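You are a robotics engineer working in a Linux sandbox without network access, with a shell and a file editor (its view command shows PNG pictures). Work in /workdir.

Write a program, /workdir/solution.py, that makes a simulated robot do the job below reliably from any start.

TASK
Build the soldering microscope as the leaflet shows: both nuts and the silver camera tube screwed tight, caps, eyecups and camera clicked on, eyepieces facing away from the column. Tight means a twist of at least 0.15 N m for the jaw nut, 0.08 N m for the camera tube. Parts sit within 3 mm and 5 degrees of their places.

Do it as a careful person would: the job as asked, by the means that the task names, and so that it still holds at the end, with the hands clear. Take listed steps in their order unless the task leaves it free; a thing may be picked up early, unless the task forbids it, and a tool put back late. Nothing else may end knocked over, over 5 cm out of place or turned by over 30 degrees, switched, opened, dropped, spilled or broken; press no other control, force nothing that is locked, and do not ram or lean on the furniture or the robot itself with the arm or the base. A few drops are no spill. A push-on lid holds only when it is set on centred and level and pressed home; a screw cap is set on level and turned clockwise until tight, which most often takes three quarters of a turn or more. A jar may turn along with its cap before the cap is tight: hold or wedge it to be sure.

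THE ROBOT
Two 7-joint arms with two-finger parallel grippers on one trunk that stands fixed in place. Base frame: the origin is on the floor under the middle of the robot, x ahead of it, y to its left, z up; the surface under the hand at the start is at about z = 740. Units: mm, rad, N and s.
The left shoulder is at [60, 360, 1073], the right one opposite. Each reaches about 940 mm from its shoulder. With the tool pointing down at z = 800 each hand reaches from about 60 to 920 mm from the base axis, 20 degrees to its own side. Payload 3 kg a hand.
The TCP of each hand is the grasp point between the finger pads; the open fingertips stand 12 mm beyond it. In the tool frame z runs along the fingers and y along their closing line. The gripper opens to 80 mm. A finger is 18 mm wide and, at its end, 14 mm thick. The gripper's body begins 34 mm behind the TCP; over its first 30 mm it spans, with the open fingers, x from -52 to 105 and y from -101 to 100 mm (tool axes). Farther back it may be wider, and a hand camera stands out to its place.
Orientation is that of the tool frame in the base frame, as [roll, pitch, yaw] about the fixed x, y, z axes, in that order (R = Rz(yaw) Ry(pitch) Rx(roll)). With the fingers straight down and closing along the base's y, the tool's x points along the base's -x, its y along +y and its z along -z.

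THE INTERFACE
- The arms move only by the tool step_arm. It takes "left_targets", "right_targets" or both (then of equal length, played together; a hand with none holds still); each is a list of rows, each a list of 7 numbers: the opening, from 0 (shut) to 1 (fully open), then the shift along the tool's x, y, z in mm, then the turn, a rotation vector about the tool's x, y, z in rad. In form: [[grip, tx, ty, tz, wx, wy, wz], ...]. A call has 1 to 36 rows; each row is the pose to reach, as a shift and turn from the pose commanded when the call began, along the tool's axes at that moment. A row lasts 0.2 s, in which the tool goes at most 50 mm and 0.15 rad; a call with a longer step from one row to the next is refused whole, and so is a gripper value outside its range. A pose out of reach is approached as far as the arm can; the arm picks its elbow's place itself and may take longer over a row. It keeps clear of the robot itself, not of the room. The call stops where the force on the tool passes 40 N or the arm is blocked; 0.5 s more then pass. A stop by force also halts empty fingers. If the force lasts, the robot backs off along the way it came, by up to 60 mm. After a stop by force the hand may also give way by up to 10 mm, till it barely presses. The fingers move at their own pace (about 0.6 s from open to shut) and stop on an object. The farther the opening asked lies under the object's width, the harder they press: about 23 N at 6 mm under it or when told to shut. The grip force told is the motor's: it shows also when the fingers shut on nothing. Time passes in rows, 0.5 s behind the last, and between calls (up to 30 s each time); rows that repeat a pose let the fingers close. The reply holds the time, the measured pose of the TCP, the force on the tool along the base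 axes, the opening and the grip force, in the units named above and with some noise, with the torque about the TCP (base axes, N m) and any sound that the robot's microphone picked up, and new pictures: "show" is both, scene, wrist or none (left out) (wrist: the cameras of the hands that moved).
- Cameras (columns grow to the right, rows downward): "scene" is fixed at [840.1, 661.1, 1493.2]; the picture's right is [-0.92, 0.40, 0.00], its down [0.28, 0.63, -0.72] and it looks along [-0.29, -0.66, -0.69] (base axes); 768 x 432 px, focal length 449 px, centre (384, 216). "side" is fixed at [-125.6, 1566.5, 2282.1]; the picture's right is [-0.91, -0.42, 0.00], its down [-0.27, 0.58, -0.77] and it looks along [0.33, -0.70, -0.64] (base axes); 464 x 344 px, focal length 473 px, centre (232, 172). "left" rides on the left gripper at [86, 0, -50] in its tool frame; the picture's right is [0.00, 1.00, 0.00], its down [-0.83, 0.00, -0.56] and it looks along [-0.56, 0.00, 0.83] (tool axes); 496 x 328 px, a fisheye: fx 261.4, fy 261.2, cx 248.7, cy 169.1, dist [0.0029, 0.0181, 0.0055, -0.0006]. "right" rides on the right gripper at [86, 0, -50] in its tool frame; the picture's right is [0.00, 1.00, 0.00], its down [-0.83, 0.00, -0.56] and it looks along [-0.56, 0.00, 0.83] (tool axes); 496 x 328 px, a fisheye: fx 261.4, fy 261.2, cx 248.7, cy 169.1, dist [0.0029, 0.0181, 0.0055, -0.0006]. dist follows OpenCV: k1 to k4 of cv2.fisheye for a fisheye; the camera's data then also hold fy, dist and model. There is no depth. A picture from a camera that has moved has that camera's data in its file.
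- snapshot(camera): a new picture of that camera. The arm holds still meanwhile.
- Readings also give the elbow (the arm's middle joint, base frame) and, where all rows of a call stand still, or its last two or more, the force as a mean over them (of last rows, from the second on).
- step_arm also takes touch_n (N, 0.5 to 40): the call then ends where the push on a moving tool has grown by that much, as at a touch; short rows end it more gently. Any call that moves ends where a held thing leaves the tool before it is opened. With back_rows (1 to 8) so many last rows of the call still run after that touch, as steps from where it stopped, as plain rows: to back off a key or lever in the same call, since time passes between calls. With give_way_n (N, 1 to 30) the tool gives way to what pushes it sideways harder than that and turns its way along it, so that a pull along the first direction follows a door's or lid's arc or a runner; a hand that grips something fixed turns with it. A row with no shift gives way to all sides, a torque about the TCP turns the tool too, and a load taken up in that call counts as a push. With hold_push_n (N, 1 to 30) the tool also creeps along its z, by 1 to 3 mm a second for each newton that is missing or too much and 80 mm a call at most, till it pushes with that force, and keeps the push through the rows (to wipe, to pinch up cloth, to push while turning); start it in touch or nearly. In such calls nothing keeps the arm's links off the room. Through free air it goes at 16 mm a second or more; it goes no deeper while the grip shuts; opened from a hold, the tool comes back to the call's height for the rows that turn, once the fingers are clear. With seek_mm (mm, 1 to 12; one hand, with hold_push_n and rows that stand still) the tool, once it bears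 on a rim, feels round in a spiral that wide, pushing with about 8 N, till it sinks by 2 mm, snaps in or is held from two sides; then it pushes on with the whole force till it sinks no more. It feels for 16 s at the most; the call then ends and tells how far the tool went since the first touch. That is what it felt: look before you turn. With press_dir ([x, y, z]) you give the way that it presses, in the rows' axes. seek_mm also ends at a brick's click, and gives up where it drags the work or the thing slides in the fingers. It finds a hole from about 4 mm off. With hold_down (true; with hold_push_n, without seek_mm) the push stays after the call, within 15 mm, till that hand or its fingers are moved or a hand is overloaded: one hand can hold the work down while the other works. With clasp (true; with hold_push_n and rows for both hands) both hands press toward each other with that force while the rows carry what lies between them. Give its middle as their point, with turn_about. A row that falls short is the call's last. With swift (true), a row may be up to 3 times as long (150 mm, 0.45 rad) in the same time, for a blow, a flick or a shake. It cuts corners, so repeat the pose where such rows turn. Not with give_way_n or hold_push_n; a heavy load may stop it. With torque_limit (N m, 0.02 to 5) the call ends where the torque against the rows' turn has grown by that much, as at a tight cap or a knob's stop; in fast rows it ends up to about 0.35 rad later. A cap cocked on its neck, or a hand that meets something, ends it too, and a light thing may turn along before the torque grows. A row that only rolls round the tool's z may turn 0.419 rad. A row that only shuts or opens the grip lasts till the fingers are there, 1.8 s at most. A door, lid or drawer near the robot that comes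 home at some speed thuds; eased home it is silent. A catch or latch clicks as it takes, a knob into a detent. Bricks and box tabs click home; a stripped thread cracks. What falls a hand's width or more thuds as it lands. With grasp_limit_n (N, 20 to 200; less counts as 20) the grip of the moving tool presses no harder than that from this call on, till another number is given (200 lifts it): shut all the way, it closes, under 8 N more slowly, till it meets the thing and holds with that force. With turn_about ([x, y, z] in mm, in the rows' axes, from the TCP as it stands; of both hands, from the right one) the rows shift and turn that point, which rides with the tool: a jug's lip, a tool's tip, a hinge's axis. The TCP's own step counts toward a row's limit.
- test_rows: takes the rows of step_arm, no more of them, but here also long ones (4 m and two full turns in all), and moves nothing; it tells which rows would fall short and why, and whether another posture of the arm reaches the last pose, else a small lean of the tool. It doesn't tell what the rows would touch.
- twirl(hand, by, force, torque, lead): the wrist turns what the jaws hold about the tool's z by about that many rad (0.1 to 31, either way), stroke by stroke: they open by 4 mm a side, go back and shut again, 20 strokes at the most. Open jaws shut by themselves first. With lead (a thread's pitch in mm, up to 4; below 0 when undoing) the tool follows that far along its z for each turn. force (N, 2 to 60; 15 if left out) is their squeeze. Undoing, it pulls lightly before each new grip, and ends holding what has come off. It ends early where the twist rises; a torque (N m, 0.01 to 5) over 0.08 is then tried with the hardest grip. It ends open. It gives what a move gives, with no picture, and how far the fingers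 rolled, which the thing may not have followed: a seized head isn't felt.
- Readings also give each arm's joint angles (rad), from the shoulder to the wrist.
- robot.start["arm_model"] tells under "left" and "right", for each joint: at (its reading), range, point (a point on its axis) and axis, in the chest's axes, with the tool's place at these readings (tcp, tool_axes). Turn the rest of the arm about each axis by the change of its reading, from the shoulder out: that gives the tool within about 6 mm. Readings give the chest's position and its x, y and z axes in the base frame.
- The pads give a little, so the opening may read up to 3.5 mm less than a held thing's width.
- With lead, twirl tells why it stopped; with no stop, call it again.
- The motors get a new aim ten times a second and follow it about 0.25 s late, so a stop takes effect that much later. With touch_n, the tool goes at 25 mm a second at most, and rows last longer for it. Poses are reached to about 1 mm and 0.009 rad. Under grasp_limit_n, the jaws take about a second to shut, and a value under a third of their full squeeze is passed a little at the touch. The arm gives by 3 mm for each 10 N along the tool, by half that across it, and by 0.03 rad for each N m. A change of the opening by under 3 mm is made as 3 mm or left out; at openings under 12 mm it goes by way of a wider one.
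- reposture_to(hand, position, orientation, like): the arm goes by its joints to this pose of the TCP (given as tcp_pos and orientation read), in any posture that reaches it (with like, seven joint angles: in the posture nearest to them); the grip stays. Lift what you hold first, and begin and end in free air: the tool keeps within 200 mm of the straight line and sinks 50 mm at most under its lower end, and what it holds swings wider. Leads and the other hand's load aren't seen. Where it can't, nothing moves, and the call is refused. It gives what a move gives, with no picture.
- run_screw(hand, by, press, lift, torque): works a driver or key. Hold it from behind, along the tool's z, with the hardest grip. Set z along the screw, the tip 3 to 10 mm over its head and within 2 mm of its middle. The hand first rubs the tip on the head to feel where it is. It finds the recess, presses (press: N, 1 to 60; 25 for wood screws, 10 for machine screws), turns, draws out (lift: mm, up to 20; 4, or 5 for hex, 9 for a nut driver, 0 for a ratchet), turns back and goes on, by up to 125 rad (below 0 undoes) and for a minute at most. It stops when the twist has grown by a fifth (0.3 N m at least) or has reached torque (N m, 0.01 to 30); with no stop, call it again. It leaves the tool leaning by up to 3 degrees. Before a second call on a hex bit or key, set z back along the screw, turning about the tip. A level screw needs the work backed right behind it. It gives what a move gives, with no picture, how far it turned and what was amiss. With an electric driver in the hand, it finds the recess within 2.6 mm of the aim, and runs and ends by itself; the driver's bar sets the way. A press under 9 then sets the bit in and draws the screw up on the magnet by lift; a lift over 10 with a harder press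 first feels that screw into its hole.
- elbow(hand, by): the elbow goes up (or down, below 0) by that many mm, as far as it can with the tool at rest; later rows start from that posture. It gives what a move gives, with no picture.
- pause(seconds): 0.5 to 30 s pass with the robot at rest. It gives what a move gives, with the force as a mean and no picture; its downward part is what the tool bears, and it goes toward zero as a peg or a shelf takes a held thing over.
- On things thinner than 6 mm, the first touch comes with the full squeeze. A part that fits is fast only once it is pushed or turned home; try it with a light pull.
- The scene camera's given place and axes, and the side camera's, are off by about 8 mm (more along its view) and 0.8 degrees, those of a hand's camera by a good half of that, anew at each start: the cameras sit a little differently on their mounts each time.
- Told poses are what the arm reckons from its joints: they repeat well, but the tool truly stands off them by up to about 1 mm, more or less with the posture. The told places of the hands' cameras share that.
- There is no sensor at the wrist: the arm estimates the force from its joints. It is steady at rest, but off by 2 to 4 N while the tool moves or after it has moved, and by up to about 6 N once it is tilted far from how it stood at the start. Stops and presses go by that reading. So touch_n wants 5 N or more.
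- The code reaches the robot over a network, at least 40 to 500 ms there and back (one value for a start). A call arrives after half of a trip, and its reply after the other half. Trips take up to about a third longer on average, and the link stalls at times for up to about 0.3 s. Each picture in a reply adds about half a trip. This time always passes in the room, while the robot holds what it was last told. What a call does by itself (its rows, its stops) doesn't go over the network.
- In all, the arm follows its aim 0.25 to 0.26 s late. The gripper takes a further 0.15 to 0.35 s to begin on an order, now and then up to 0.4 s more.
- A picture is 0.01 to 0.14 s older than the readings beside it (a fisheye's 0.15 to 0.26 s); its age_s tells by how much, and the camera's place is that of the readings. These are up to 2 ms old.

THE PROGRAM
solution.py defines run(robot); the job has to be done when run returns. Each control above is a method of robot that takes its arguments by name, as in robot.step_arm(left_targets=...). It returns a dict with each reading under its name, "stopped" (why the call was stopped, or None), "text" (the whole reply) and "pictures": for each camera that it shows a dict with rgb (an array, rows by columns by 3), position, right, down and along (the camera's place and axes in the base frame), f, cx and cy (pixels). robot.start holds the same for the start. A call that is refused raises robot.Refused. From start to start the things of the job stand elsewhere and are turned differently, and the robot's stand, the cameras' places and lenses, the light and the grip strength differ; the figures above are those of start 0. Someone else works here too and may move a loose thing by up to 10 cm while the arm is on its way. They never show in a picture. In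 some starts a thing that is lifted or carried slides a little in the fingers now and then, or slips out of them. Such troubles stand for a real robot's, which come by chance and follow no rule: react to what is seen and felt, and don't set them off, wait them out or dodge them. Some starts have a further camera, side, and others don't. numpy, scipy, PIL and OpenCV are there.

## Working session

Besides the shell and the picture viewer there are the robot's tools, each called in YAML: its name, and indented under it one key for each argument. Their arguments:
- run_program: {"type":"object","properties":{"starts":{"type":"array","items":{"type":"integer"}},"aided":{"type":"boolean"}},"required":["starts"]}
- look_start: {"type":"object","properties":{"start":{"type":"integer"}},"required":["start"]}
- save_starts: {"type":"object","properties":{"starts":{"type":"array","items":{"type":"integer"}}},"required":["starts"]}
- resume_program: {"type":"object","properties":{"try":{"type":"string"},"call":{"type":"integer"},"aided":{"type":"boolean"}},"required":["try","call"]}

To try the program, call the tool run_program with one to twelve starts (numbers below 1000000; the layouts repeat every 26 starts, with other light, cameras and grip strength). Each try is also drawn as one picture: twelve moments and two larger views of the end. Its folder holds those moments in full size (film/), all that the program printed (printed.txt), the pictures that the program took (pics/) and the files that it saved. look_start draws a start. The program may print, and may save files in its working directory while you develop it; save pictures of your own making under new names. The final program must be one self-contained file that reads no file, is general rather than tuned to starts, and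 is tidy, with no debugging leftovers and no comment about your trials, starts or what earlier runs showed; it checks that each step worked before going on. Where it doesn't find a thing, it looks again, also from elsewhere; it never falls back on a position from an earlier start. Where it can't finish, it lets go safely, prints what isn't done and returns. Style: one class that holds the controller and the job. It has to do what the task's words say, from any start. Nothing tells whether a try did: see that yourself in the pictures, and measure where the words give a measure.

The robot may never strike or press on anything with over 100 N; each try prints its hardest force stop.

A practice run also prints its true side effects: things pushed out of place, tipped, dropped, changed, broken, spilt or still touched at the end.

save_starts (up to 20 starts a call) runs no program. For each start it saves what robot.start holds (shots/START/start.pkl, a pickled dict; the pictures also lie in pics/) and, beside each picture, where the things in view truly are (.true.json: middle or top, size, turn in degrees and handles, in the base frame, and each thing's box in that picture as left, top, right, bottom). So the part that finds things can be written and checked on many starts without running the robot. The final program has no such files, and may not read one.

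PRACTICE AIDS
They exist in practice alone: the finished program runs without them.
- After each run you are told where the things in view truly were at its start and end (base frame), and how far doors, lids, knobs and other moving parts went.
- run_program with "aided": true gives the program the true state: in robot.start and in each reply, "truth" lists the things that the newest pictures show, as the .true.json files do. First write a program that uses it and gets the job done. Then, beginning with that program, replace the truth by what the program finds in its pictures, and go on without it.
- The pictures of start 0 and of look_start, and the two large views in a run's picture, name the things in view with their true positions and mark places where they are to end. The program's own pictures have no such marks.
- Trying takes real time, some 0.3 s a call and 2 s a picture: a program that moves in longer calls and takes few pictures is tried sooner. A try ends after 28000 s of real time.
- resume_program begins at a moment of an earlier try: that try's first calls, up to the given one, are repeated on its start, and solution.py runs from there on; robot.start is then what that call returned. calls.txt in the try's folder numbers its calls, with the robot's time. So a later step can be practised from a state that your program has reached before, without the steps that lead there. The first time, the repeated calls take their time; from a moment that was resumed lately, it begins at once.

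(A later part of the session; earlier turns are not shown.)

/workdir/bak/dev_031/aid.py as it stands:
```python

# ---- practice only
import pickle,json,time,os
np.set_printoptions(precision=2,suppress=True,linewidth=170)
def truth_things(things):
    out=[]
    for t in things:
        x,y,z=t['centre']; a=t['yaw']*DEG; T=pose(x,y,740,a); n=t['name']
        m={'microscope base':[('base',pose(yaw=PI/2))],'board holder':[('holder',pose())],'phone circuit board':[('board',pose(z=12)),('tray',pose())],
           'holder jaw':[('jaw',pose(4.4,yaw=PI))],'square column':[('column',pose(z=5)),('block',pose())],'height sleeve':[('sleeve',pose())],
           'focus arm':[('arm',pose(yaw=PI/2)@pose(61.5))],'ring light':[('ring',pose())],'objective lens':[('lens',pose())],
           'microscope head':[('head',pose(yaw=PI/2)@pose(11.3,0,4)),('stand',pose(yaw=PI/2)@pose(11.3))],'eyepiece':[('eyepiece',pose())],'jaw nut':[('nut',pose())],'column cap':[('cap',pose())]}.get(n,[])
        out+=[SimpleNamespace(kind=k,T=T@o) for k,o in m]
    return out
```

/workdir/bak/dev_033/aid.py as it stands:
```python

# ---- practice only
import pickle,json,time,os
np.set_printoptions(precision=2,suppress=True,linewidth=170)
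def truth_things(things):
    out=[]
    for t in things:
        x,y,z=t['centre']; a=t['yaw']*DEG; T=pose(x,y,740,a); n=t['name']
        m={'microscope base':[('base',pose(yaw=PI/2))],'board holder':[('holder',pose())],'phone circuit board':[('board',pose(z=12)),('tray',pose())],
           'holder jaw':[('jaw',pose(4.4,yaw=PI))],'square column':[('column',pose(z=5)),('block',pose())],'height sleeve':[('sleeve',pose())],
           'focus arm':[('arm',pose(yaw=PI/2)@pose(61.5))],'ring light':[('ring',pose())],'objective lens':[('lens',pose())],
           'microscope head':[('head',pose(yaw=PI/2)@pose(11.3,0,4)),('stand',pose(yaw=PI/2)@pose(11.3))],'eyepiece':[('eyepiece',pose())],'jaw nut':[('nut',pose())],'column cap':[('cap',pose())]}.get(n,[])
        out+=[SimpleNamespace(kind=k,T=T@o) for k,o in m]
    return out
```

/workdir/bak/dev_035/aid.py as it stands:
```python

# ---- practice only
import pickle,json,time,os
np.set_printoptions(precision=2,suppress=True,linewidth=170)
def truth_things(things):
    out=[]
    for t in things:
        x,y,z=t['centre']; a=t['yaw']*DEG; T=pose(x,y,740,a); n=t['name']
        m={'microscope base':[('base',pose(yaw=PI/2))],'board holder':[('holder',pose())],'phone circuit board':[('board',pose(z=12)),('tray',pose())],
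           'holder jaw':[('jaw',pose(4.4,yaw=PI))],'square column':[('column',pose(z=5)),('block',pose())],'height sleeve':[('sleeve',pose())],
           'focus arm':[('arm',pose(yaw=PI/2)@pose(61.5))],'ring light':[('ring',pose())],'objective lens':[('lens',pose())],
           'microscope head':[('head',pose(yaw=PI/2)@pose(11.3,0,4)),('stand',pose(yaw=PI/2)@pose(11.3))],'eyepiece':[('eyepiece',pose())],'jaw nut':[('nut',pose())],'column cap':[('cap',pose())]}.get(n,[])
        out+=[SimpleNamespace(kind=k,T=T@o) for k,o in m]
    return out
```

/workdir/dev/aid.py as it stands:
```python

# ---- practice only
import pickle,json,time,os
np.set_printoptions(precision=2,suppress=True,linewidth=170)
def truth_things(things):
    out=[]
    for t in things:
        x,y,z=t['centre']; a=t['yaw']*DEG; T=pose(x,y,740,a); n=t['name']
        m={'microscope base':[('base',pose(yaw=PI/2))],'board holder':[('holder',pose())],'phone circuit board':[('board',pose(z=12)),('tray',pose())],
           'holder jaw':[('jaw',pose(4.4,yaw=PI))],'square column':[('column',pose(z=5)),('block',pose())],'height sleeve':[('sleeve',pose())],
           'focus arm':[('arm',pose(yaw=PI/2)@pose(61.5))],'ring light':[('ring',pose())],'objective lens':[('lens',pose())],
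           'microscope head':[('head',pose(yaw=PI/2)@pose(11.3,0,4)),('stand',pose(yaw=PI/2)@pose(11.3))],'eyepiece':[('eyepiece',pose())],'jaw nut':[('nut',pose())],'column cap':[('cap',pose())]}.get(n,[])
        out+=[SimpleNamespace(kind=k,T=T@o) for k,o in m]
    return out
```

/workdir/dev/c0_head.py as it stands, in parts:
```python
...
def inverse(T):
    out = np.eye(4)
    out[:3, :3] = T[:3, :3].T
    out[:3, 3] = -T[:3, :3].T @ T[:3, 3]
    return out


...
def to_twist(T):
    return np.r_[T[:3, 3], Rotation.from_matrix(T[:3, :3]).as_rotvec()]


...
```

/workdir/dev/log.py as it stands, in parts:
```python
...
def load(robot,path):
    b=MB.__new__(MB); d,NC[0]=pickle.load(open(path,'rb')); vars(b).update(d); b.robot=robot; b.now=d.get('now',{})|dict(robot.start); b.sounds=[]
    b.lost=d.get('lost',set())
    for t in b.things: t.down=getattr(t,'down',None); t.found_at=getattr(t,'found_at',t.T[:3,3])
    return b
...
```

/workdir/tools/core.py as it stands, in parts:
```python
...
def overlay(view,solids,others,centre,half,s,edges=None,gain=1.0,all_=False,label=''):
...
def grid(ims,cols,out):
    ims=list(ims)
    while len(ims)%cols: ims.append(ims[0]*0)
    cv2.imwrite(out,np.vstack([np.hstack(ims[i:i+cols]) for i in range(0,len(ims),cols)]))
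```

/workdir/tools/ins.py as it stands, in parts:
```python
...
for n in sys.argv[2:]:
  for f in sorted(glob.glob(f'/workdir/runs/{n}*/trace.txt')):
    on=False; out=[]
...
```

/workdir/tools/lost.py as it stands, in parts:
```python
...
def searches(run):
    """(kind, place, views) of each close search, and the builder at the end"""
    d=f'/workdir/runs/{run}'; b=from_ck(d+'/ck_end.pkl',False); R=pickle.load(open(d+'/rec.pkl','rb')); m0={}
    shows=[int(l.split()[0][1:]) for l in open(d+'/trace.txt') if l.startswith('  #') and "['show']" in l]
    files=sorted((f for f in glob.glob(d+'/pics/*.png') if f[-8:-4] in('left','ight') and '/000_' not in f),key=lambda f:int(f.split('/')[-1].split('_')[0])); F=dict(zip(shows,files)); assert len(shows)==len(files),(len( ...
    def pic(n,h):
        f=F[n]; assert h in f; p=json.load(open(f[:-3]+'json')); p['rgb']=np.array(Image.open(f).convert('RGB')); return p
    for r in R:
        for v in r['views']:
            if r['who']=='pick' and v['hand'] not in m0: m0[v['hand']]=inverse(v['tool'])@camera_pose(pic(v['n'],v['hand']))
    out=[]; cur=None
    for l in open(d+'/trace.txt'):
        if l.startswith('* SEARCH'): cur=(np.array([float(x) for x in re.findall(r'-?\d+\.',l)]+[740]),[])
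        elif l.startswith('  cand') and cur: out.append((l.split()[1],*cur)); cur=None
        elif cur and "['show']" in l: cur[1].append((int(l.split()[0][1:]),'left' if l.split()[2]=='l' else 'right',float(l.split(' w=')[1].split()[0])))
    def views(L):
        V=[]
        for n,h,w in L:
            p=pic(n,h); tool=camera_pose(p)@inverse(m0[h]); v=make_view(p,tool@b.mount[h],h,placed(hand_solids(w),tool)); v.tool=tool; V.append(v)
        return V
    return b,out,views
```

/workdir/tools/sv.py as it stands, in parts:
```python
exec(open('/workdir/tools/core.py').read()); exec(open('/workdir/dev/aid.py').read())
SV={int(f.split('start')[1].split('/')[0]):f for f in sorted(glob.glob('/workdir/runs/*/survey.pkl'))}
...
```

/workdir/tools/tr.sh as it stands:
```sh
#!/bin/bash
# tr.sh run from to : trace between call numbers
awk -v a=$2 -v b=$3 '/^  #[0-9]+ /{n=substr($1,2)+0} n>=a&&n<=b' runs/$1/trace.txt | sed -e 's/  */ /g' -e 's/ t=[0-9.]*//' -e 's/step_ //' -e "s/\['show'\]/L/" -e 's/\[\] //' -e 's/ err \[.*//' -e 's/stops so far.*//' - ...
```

View /tmp/o.png

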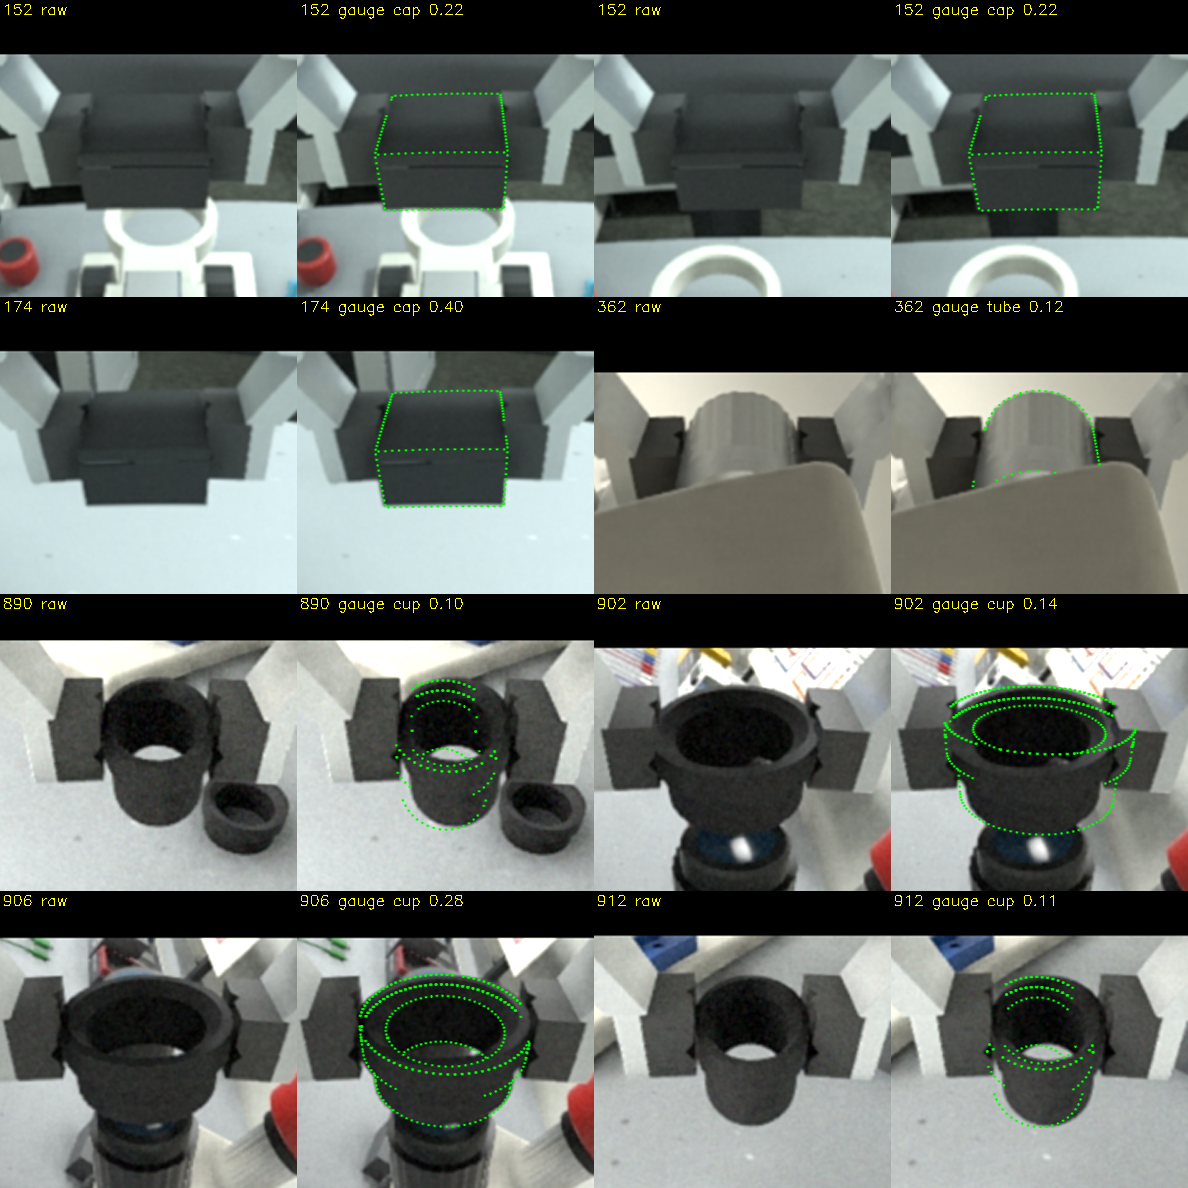

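```bash
cd /workdir && export OMP_NUM_THREADS=1 OPENBLAS_NUM_THREADS=1; cat > tools/slides.py <<'EOF'
import sys
exec(open('/workdir/tools/core.py').read()); exec(open('/workdir/dev/aid.py').read())
import re
for d in sorted(sum((glob.glob(f'/workdir/runs/{n}_*') for n in sys.argv[1:]),[])):
    try: R=pickle.load(open(d+'/rec.pkl','rb'))
    except Exception: continue
    seen={int(m[1]):int(m[2]) for m in re.finditer(r'\[(\d+)\] gauge \S+ sup \S+ seen (\d+)',open(d+'/trace.txt').read())}
    G=[]
    for i,x in enumerate(R):
        if x['who']=='pick': G.append(None)
        if x['who']!='gauge': continue
        x['seen']=seen[i]; x['i']=i
        if x['doubt'][0]<0.5: G.append([])
        G[-1].append(x)
    for a,b in zip(G,G[1:]):
        if a is None or b is None: continue
        ha,hb=(inverse(g[0]['axes'])@g[0]['T0'] for g in (a,b)); t=to_twist(hb@inverse(ha))
        if np.linalg.norm(t[:3])>2.5 or np.linalg.norm(t[3:])>0.06:
            w=min(a,key=lambda x:np.linalg.norm(inverse(x['axes'])@x['T']-hb)); g=-a[0]['axes'][2,:3]
            print(d[-12:].replace('_start',' '),a[0]['kind'],a[0]['i'],f"v{len(a[0]['views'])} stay {a[0]['support']:.2f}/{a[0]['seen']} -> {w['support']:.2f}/{w['seen']} d",(t*[1,1,1,57,57,57])[[0,2,4]].round(0),f"next {b[0]['support']:.2f}/{b[0]['seen']}")
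EOF
python tools/slides.py 028 031 033 035 | grep -v "column\| cup " | cut -c1-120
```

```text
/028 11 jaw 47 v1 stay 0.52/94 -> 0.63/90 d [-2.  2. -2.] next 0.62/293
/028 12 holder 5 v3 stay 0.27/845 -> 0.48/888 d [ 0.  1. -4.] next 0.50/288
/028 17 arm 191 v3 stay 0.14/1481 -> 0.45/1377 d [  0.   1. -10.] next 0.39/461
/031 17 arm 161 v1 stay 0.37/471 -> 0.37/471 d [ 0.  0. -4.] next 0.40/1393
/031 17 arm 164 v3 stay 0.40/1393 -> 0.40/1393 d [ 0.  0. -4.] next 0.39/474
/031 20 jaw 59 v3 stay 0.37/356 -> 0.53/285 d [-4.  4.  4.] next 0.70/90
/031 23 arm 145 v3 stay 0.23/613 -> 0.61/574 d [-0.  1.  4.] next 0.59/188
/031 23 tube 222 v1 stay 0.05/69 -> 0.59/59 d [-7. 12. -0.] next 0.56/183
/031 23 eyepiece 270 v3 stay 0.45/298 -> 0.54/309 d [ 3. -3. -4.] next 0.54/96
/031 23 eyepiece 283 v1 stay 0.35/110 -> 0.41/110 d [ 2. -2. -2.] next 0.52/302
/031 36 jaw 54 v3 stay 0.57/286 -> 0.57/286 d [-0.  0.  3.] next 0.69/97
/031 36 nut 87 v3 stay 0.40/209 -> 0.52/203 d [-2.  1. -1.] next 0.69/67
/031 36 cap 152 v3 stay 0.66/208 -> 0.80/145 d [ 4. -4.  1.] next 0.77/49
/031 36 eyepiece 287 v3 stay 0.39/362 -> 0.47/374 d [ 3. -2. -4.] next 0.52/134
033 105 arm 142 v3 stay 0.42/1535 -> 0.42/1535 d [ 0.  0. -3.] next 0.40/479
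033 105 arm 147 v1 stay 0.40/479 -> 0.40/479 d [ 0.  0. -4.] next 0.42/499
033 105 eyepiece 283 v3 stay 0.41/410 -> 0.49/417 d [ 3. -3. -4.] next 0.52/142
033 106 jaw 70 v1 stay 0.63/86 -> 0.70/102 d [-1.  1. -4.] next 0.63/111
033 107 eyepiece 331 v1 stay 0.40/130 -> 0.51/126 d [ 2. -2. -3.] next 0.51/127
033 108 eyepiece 301 v1 stay 0.39/121 -> 0.52/134 d [ 2. -3. -5.] next 0.44/345
033 110 jaw 60 v1 stay 0.11/101 -> 0.53/97 d [-4. -0. -0.] next 0.49/287
033 110 ring 191 v1 stay 0.26/262 -> 0.30/267 d [-0. -0.  4.] next 0.39/258
033 111 eyepiece 392 v3 stay 0.46/280 -> 0.53/285 d [ 3. -3. -4.] next 0.56/92
033 122 cap 170 v1 stay 0.20/91 -> 0.22/89 d [ 5.  4. 11.] next 0.27/198
033 122 cap 173 v3 stay 0.27/198 -> 0.64/269 d [ -3.  -6. -10.] next 0.61/89
033 122 eyepiece 295 v1 stay 0.28/163 -> 0.34/172 d [ 2. -2. -3.] next 0.30/457
033 122 eyepiece 298 v3 stay 0.30/457 -> 0.38/453 d [-2.  2.  2.] next 0.43/157
035 113 cap 152 v3 stay 0.22/259 -> 0.42/148 d [-7. 20. 30.] next 0.07/52
035 113 cap 158 v1 stay 0.07/52 -> 0.28/82 d [ 10.  -1. -16.] next 0.05/82
035 113 cap 161 v1 stay 0.05/82 -> 0.29/69 d [-6. -8.  1.] next 0.31/67
035 113 cap 165 v1 stay 0.31/67 -> 0.45/89 d [ 10.  -7. -13.] next 0.44/90
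035 113 cap 177 v3 stay 0.24/274 -> 0.49/143 d [-6. 19. 31.] next 0.11/54
035 113 cap 183 v1 stay 0.11/54 -> 0.40/56 d [ 7.  5. 11.] next 0.26/42
035 113 cap 187 v1 stay 0.26/42 -> 0.48/52 d [ 6. 20. 12.] next 0.14/38
035 113 cap 192 v1 stay 0.14/38 -> 0.47/50 d [ 9. 24. 11.] next 0.03/36
035 113 tube 362 v1 stay 0.12/38 -> 0.55/31 d [-10.   7. -16.] next 0.07/89
035 113 tube 375 v1 stay 0.07/89 -> 0.46/98 d [ 8. -9. 15.] next 0.18/40
035 113 tube 378 v1 stay 0.18/40 -> 0.56/30 d [-10.   7. -15.] next 0.07/92
035 114 cap 689 v1 stay 0.26/85 -> 0.62/89 d [1. 2. 0.] next 0.69/89
```

```bash
cd /workdir && export OMP_NUM_THREADS=1 OPENBLAS_NUM_THREADS=1; grep -h "out of reach" runs/03[135]_*/trace.txt | cut -c1-60 | head; tools/tr.sh 035_start113 690 762 200 | grep -v "^ #\|gauge"; cat > /tmp/v.py <<'EOF'
exec(open('/workdir/tools/lost.py').read())
ims=[]
b,S,views=searches('035_start113')
for k,c in ((1,[801,455,753]),(2,[550,395,750]),(3,[555,395,750])):
    V=views(S[k][2]); print(k,len(V))
    for v in (V*2)[:4]: ims.append(overlay(v,None,None,np.array(c,float),35,4,gain=2.2,label=f'{k}'))
b,S,views=searches('035_start115')
for v in views(S[0][2]): ims.append(overlay(v,None,None,np.array([550,348,757.]),50,2.8,label='jaw'))
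grid(ims,4,'/tmp/o.png')
EOF
python /tmp/v.py
```

```text
  #532 step_ l ['show'] p=[ 739.5   64.6 1011. ] F=[ 0.5 -0.
* TROUBLE the left hand stopped short: out of reach
  #562 step_ l ['show'] p=[ 738.8   64.4 1012.5] F=[-1.2 -0.
* TROUBLE the left hand stopped short: out of reach
  #570 step_ l ['touch_n'] p=[628.5 347.  879.1] F=[ 1.2 -1.
* inserted False [ 2.35 -1.2 12.68 -0.05 -0.11 -0.07] []
* TROUBLE it does not go on
* ASIDE cap [795. 451.]
* pick cap [794.67 450.99 754.83] left 120 [4.33 0. 6.5 ] 0.0 0.7 0.1
 [267] pick cap sup 0.76 seen 30 move [ 0.47 0.01 0.15 -0. 0.03 0.31]
 [268] pick cap sup 0.65 seen 71 move [-0.05 0.22 0.27 0.06 0.18 0.01]
 [269] pick cap sup 0.72 seen 107 move [ 0.1 0.01 0.26 0.04 0.17 -0.06]
* ASIDE cap [547. 395.]
* SEARCH ['cap'] [554. 395.]
 cand cap 550,395,-0d(1,0,0):0.78/182 545,395,11d(0,0,1):0.38/247 545,395,11d(0,0,-1):0.38/248 538,394,1d(1,0,0):0.05/184 534,395,-0:0.02/201
* pick cap [558.29 395.19 753.82] left 60 [ 7.79 0. 13.5 ] 0.0 2.6 0.7
 [276] pick cap sup 0.82 seen 68 move [ 0.05 0.14 0.05 0.04 -0.18 0.05]
 [277] pick cap sup 0.86 seen 63 move [-0.63 -0.27 0.25 0.08 -0.01 -0.84]
 [278] pick cap sup 0.84 seen 128 move [ 0.3 0.2 -0.01 -0.04 -0.12 0.66]
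* slid cap [ 0.5 -0.6 -2.8]
* ASIDE cap [555. 395.]
* SEARCH ['cap'] [552. 395.]
 cand cap 550,395,-1:0.74/171 550,395,-1d(0,0,1):0.75/166 543,396,1d(1,0,0):0.33/222 519,392,-1d(1,0,0):0.00/192 575,259,-0d(1,0,0):0.00/95
* pick cap [549.94 395.11 739.5 ] left 0 [ 0. 0. 13.8] 0.0 1.0 0.0
 [285] pick cap sup 0.65 seen 59 move [-0.02 -0.42 0.51 -0. -0. -0. ]
 [286] pick cap sup 0.73 seen 74 move [-0.06 -0.41 0.07 -0. 0. 0.05]
 [287] pick cap sup 0.71 seen 133 move [ 0.03 0.16 0.1 -0. 0. 0.01]
1 4
2 4
3 2
```

View /tmp/o.png

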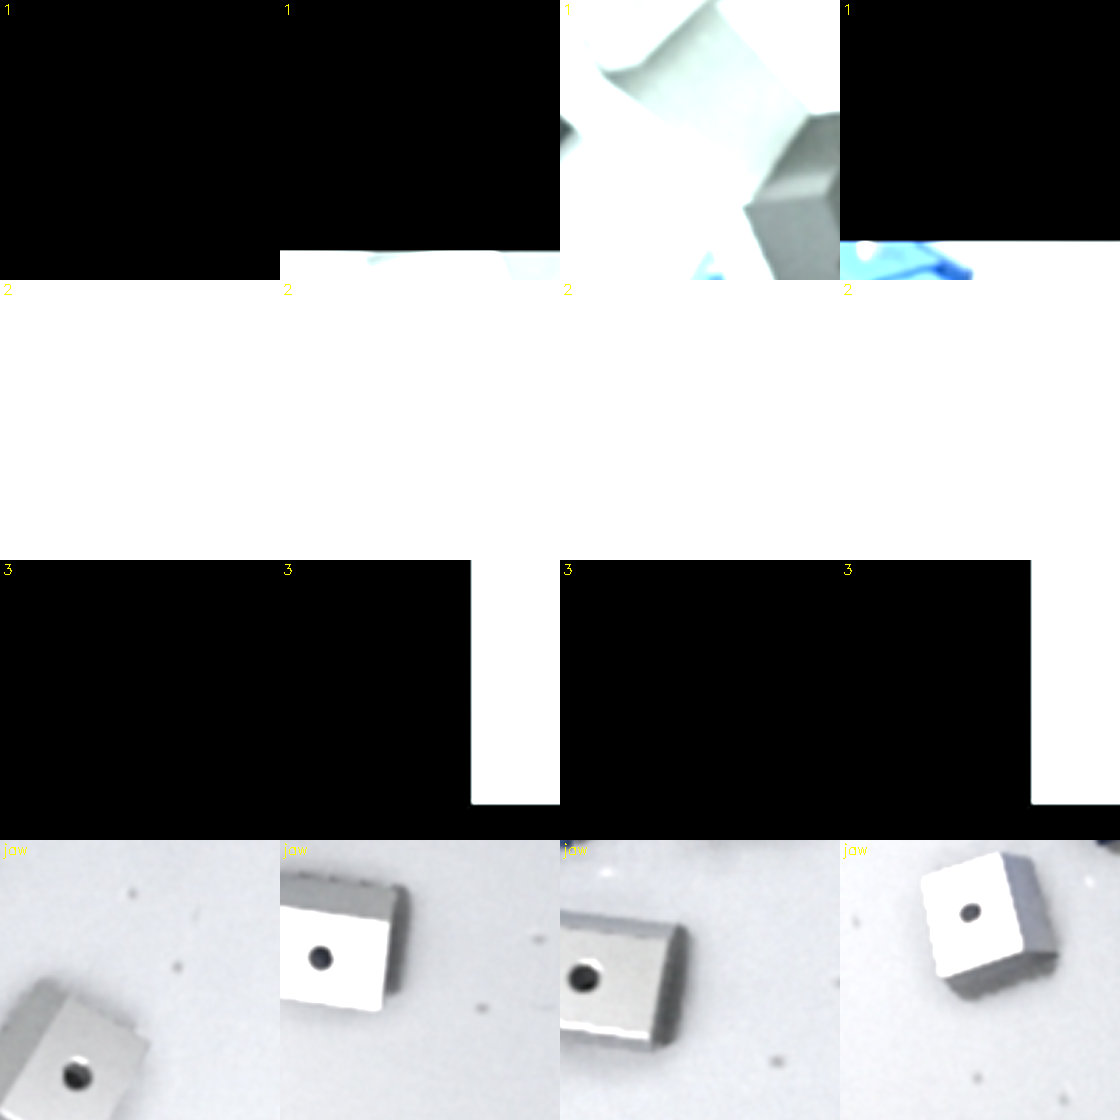

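```bash
cd /workdir; wc -l dev/*.py; cat dev/c0_head.py dev/c1_kin.py
```

```text
    14 dev/aid.py
    96 dev/c0_head.py
    81 dev/c1_kin.py
   171 dev/c2_solid.py
   130 dev/c3_view.py
    51 dev/c4_hand.py
   276 dev/c5_parts.py
   161 dev/c6_fit.py
   116 dev/c7_search.py
    79 dev/c8_plan.py
    52 dev/dims.py
    15 dev/e1.py
    41 dev/e2.py
    58 dev/e3.py
    39 dev/e4.py
    22 dev/e5.py
   236 dev/j1_core.py
   182 dev/j2_see.py
   147 dev/j3_plan.py
   297 dev/j4_hands.py
   150 dev/j5_screw.py
    93 dev/j6_job.py
    41 dev/lib0.py
    84 dev/log.py
    15 dev/r1.py
    28 dev/r2.py
    19 dev/r3.py
  2694 total
"""Builds the soldering microscope with two arms, guided by the hand cameras."""

from contextlib import suppress
from itertools import product
from types import SimpleNamespace

import cv2
import numpy as np
from scipy import ndimage
from scipy.sparse import csgraph
from scipy.spatial.transform import Rotation
from scipy.stats import qmc

PI = np.pi
DEG = PI / 180
TABLE_Z = 740.0
HANDS = ("left", "right")


# ---------------------------------------------------------------- poses

def pose(x=0.0, y=0.0, z=0.0, yaw=0.0, pitch=0.0, roll=0.0):
    """A 4 x 4 pose with R = Rz(yaw) Ry(pitch) Rx(roll)."""
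    cy, sy, cp, sp = np.cos(yaw), np.sin(yaw), np.cos(pitch), np.sin(pitch)
    cr, sr = np.cos(roll), np.sin(roll)
    return np.array([[cy * cp, cy * sp * sr - sy * cr, cy * sp * cr + sy * sr, x],
                     [sy * cp, sy * sp * sr + cy * cr, sy * sp * cr - cy * sr, y],
                     [-sp, cp * sr, cp * cr, z],
                     [0.0, 0.0, 0.0, 1.0]])


def inverse(T):
    out = np.eye(4)
    out[:3, :3] = T[:3, :3].T
    out[:3, 3] = -T[:3, :3].T @ T[:3, 3]
    return out


def rigid(T):
    """The nearest pose with square unit axes."""
    u, _, vt = np.linalg.svd(T[:3, :3])
    out = np.array(T, float)
    out[:3, :3] = u @ vt
    return out


def frame(axes, origin):
    return rigid(np.vstack([np.c_[np.transpose(axes), origin], [0, 0, 0, 1]]))


def apply(T, points):
    return np.asarray(points, float) @ T[:3, :3].T + T[:3, 3]


def from_twist(twist):
    """The pose for a shift and a rotation vector."""
    T = np.eye(4)
    T[:3, :3] = Rotation.from_rotvec(twist[3:]).as_matrix()
    T[:3, 3] = twist[:3]
    return T


def to_twist(T):
    return np.r_[T[:3, 3], Rotation.from_matrix(T[:3, :3]).as_rotvec()]


def shifted(T, shift):
    """The pose moved along the base axes."""
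    out = T.copy()
    out[:3, 3] += shift
    return out


def unit(v):
    v = np.asarray(v, float)
    return v / (np.linalg.norm(v, axis=-1, keepdims=True) + 1e-12)


def dot(a, b):
    return (a * b).sum(-1)


def wrap(angle, period=2 * PI):
    return (angle + period / 2) % period - period / 2


def heading(T):
    return np.arctan2(T[1, 0], T[0, 0])


def angle_between(a, b):
    return np.arccos(np.clip(dot(unit(a), unit(b)), -1, 1))


TOOL_DOWN = pose(pitch=PI)


# ---------------------------------------------------------------- arm kinematics

def read_arm(model, chest):
    """The joint axes and the tool of one arm in the base frame."""
    return SimpleNamespace(at=np.array(model["at"]), limits=np.array(model["range"]),
                           point=np.add(model["point"], chest), axis=unit(model["axis"]),
                           tool=frame(model["tool_axes"], np.add(model["tcp"], chest)))


def turn_matrices(axis, angles):
    K = np.cross(np.eye(3), axis)
    angles = np.asarray(angles)[..., None, None]
    return np.eye(3) + np.sin(angles) * K + (1 - np.cos(angles)) * (K @ K)


def rotate(R, v):
    return (R @ np.asarray(v)[..., None])[..., 0]


def turn_between(axis, a, b):
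    """The angle about the axis that takes a to b."""
    return np.arctan2(np.cross(a, b) @ axis, dot(a, b) - (a @ axis) * (b @ axis))


def two_turns(first, second, a, b, sign):
    """Angles with turn(first) turn(second) a = b, or nan where there are none."""
    k = first @ second
    alpha = (k * (a @ second) - b @ first) / (k * k - 1)
    beta = (k * (b @ first) - a @ second) / (k * k - 1)
    square = (dot(a, a) - alpha ** 2 - beta ** 2 - 2 * alpha * beta * k) / (1 - k * k)
    gamma = sign * np.sqrt(np.where(square >= 0, square, np.nan))
    mid = alpha[:, None] * first + beta[:, None] * second + gamma[:, None] * np.cross(first, second)
    return turn_between(first, mid, b), turn_between(second, a, mid)


def arm_postures(arm, T, step=0.03):
    """All joint angles that reach the tool pose, sampled along the last joint."""
    axis, shoulder, wrist = arm.axis, arm.point[0], arm.point[4]
    G = T @ inverse(arm.tool)
    a7 = np.arange(*arm.limits[6], step) - arm.at[6]
    back7 = turn_matrices(axis[6], -a7)
    R6 = G[:3, :3] @ back7
    wrist_now = apply(G, rotate(back7, wrist - arm.point[6]) + arm.point[6])
    u, v = wrist - arm.point[3], shoulder - arm.point[3]
    u, v = u - axis[3] * (u @ axis[3]), v - axis[3] * (v @ axis[3])
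    cosine = (u @ u + v @ v - dot(wrist_now - shoulder, wrist_now - shoulder)) / (
        2 * np.linalg.norm(u) * np.linalg.norm(v))
    near = np.flatnonzero(abs(cosine) < 1)
    pick = np.tile(near, 4)
    signs = np.repeat([[1, 1], [1, -1], [-1, 1], [-1, -1]], len(near), axis=0)
    folded = turn_between(axis[3], u, v)
    a4 = folded - np.sign(folded) * np.arccos(cosine[pick])
    R4 = turn_matrices(axis[3], a4)
    before = rotate(R6[pick].transpose(0, 2, 1), shoulder - wrist_now[pick])
    after = rotate(R4.transpose(0, 2, 1), shoulder - arm.point[3]) + arm.point[3] - wrist
    a5, a6 = two_turns(axis[4], axis[5], before, after, signs[:, 0])
    R3 = R6[pick] @ (R4 @ turn_matrices(axis[4], a5) @ turn_matrices(axis[5], a6)).transpose(0, 2, 1)
    a1, a2 = two_turns(axis[0], axis[1], np.tile(axis[2], (len(pick), 1)), R3 @ axis[2], signs[:, 1])
    rest = (turn_matrices(axis[0], a1) @ turn_matrices(axis[1], a2)).transpose(0, 2, 1) @ R3
    a3 = turn_between(axis[2], axis[1], rest @ axis[1])
    q = np.stack([a1, a2, a3, a4, a5, a6, a7[pick]], 1) + arm.at
    q = arm.limits.mean(1) + wrap(q - arm.limits.mean(1))
    return q[((q > arm.limits[:, 0]) & (q < arm.limits[:, 1])).all(1)]


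def arm_links(arm, q):
    """Points and axes of the joints, and the tool poses, for rows of joint angles."""
    q = np.atleast_2d(q)
    R, t = np.tile(np.eye(3), (len(q), 1, 1)), np.zeros((len(q), 3))
    points, axes = [], []
    for j in range(7):
        points.append(R @ arm.point[j] + t)
        axes.append(R @ arm.axis[j])
        R = R @ turn_matrices(arm.axis[j], q[:, j] - arm.at[j])
        t = points[-1] - R @ arm.point[j]
    tools = np.tile(np.eye(4), (len(q), 1, 1))
    tools[:, :3, :3] = R @ arm.tool[:3, :3]
    tools[:, :3, 3] = R @ arm.tool[:3, 3] + t
    return np.stack(points, 1), np.stack(axes, 1), tools
```

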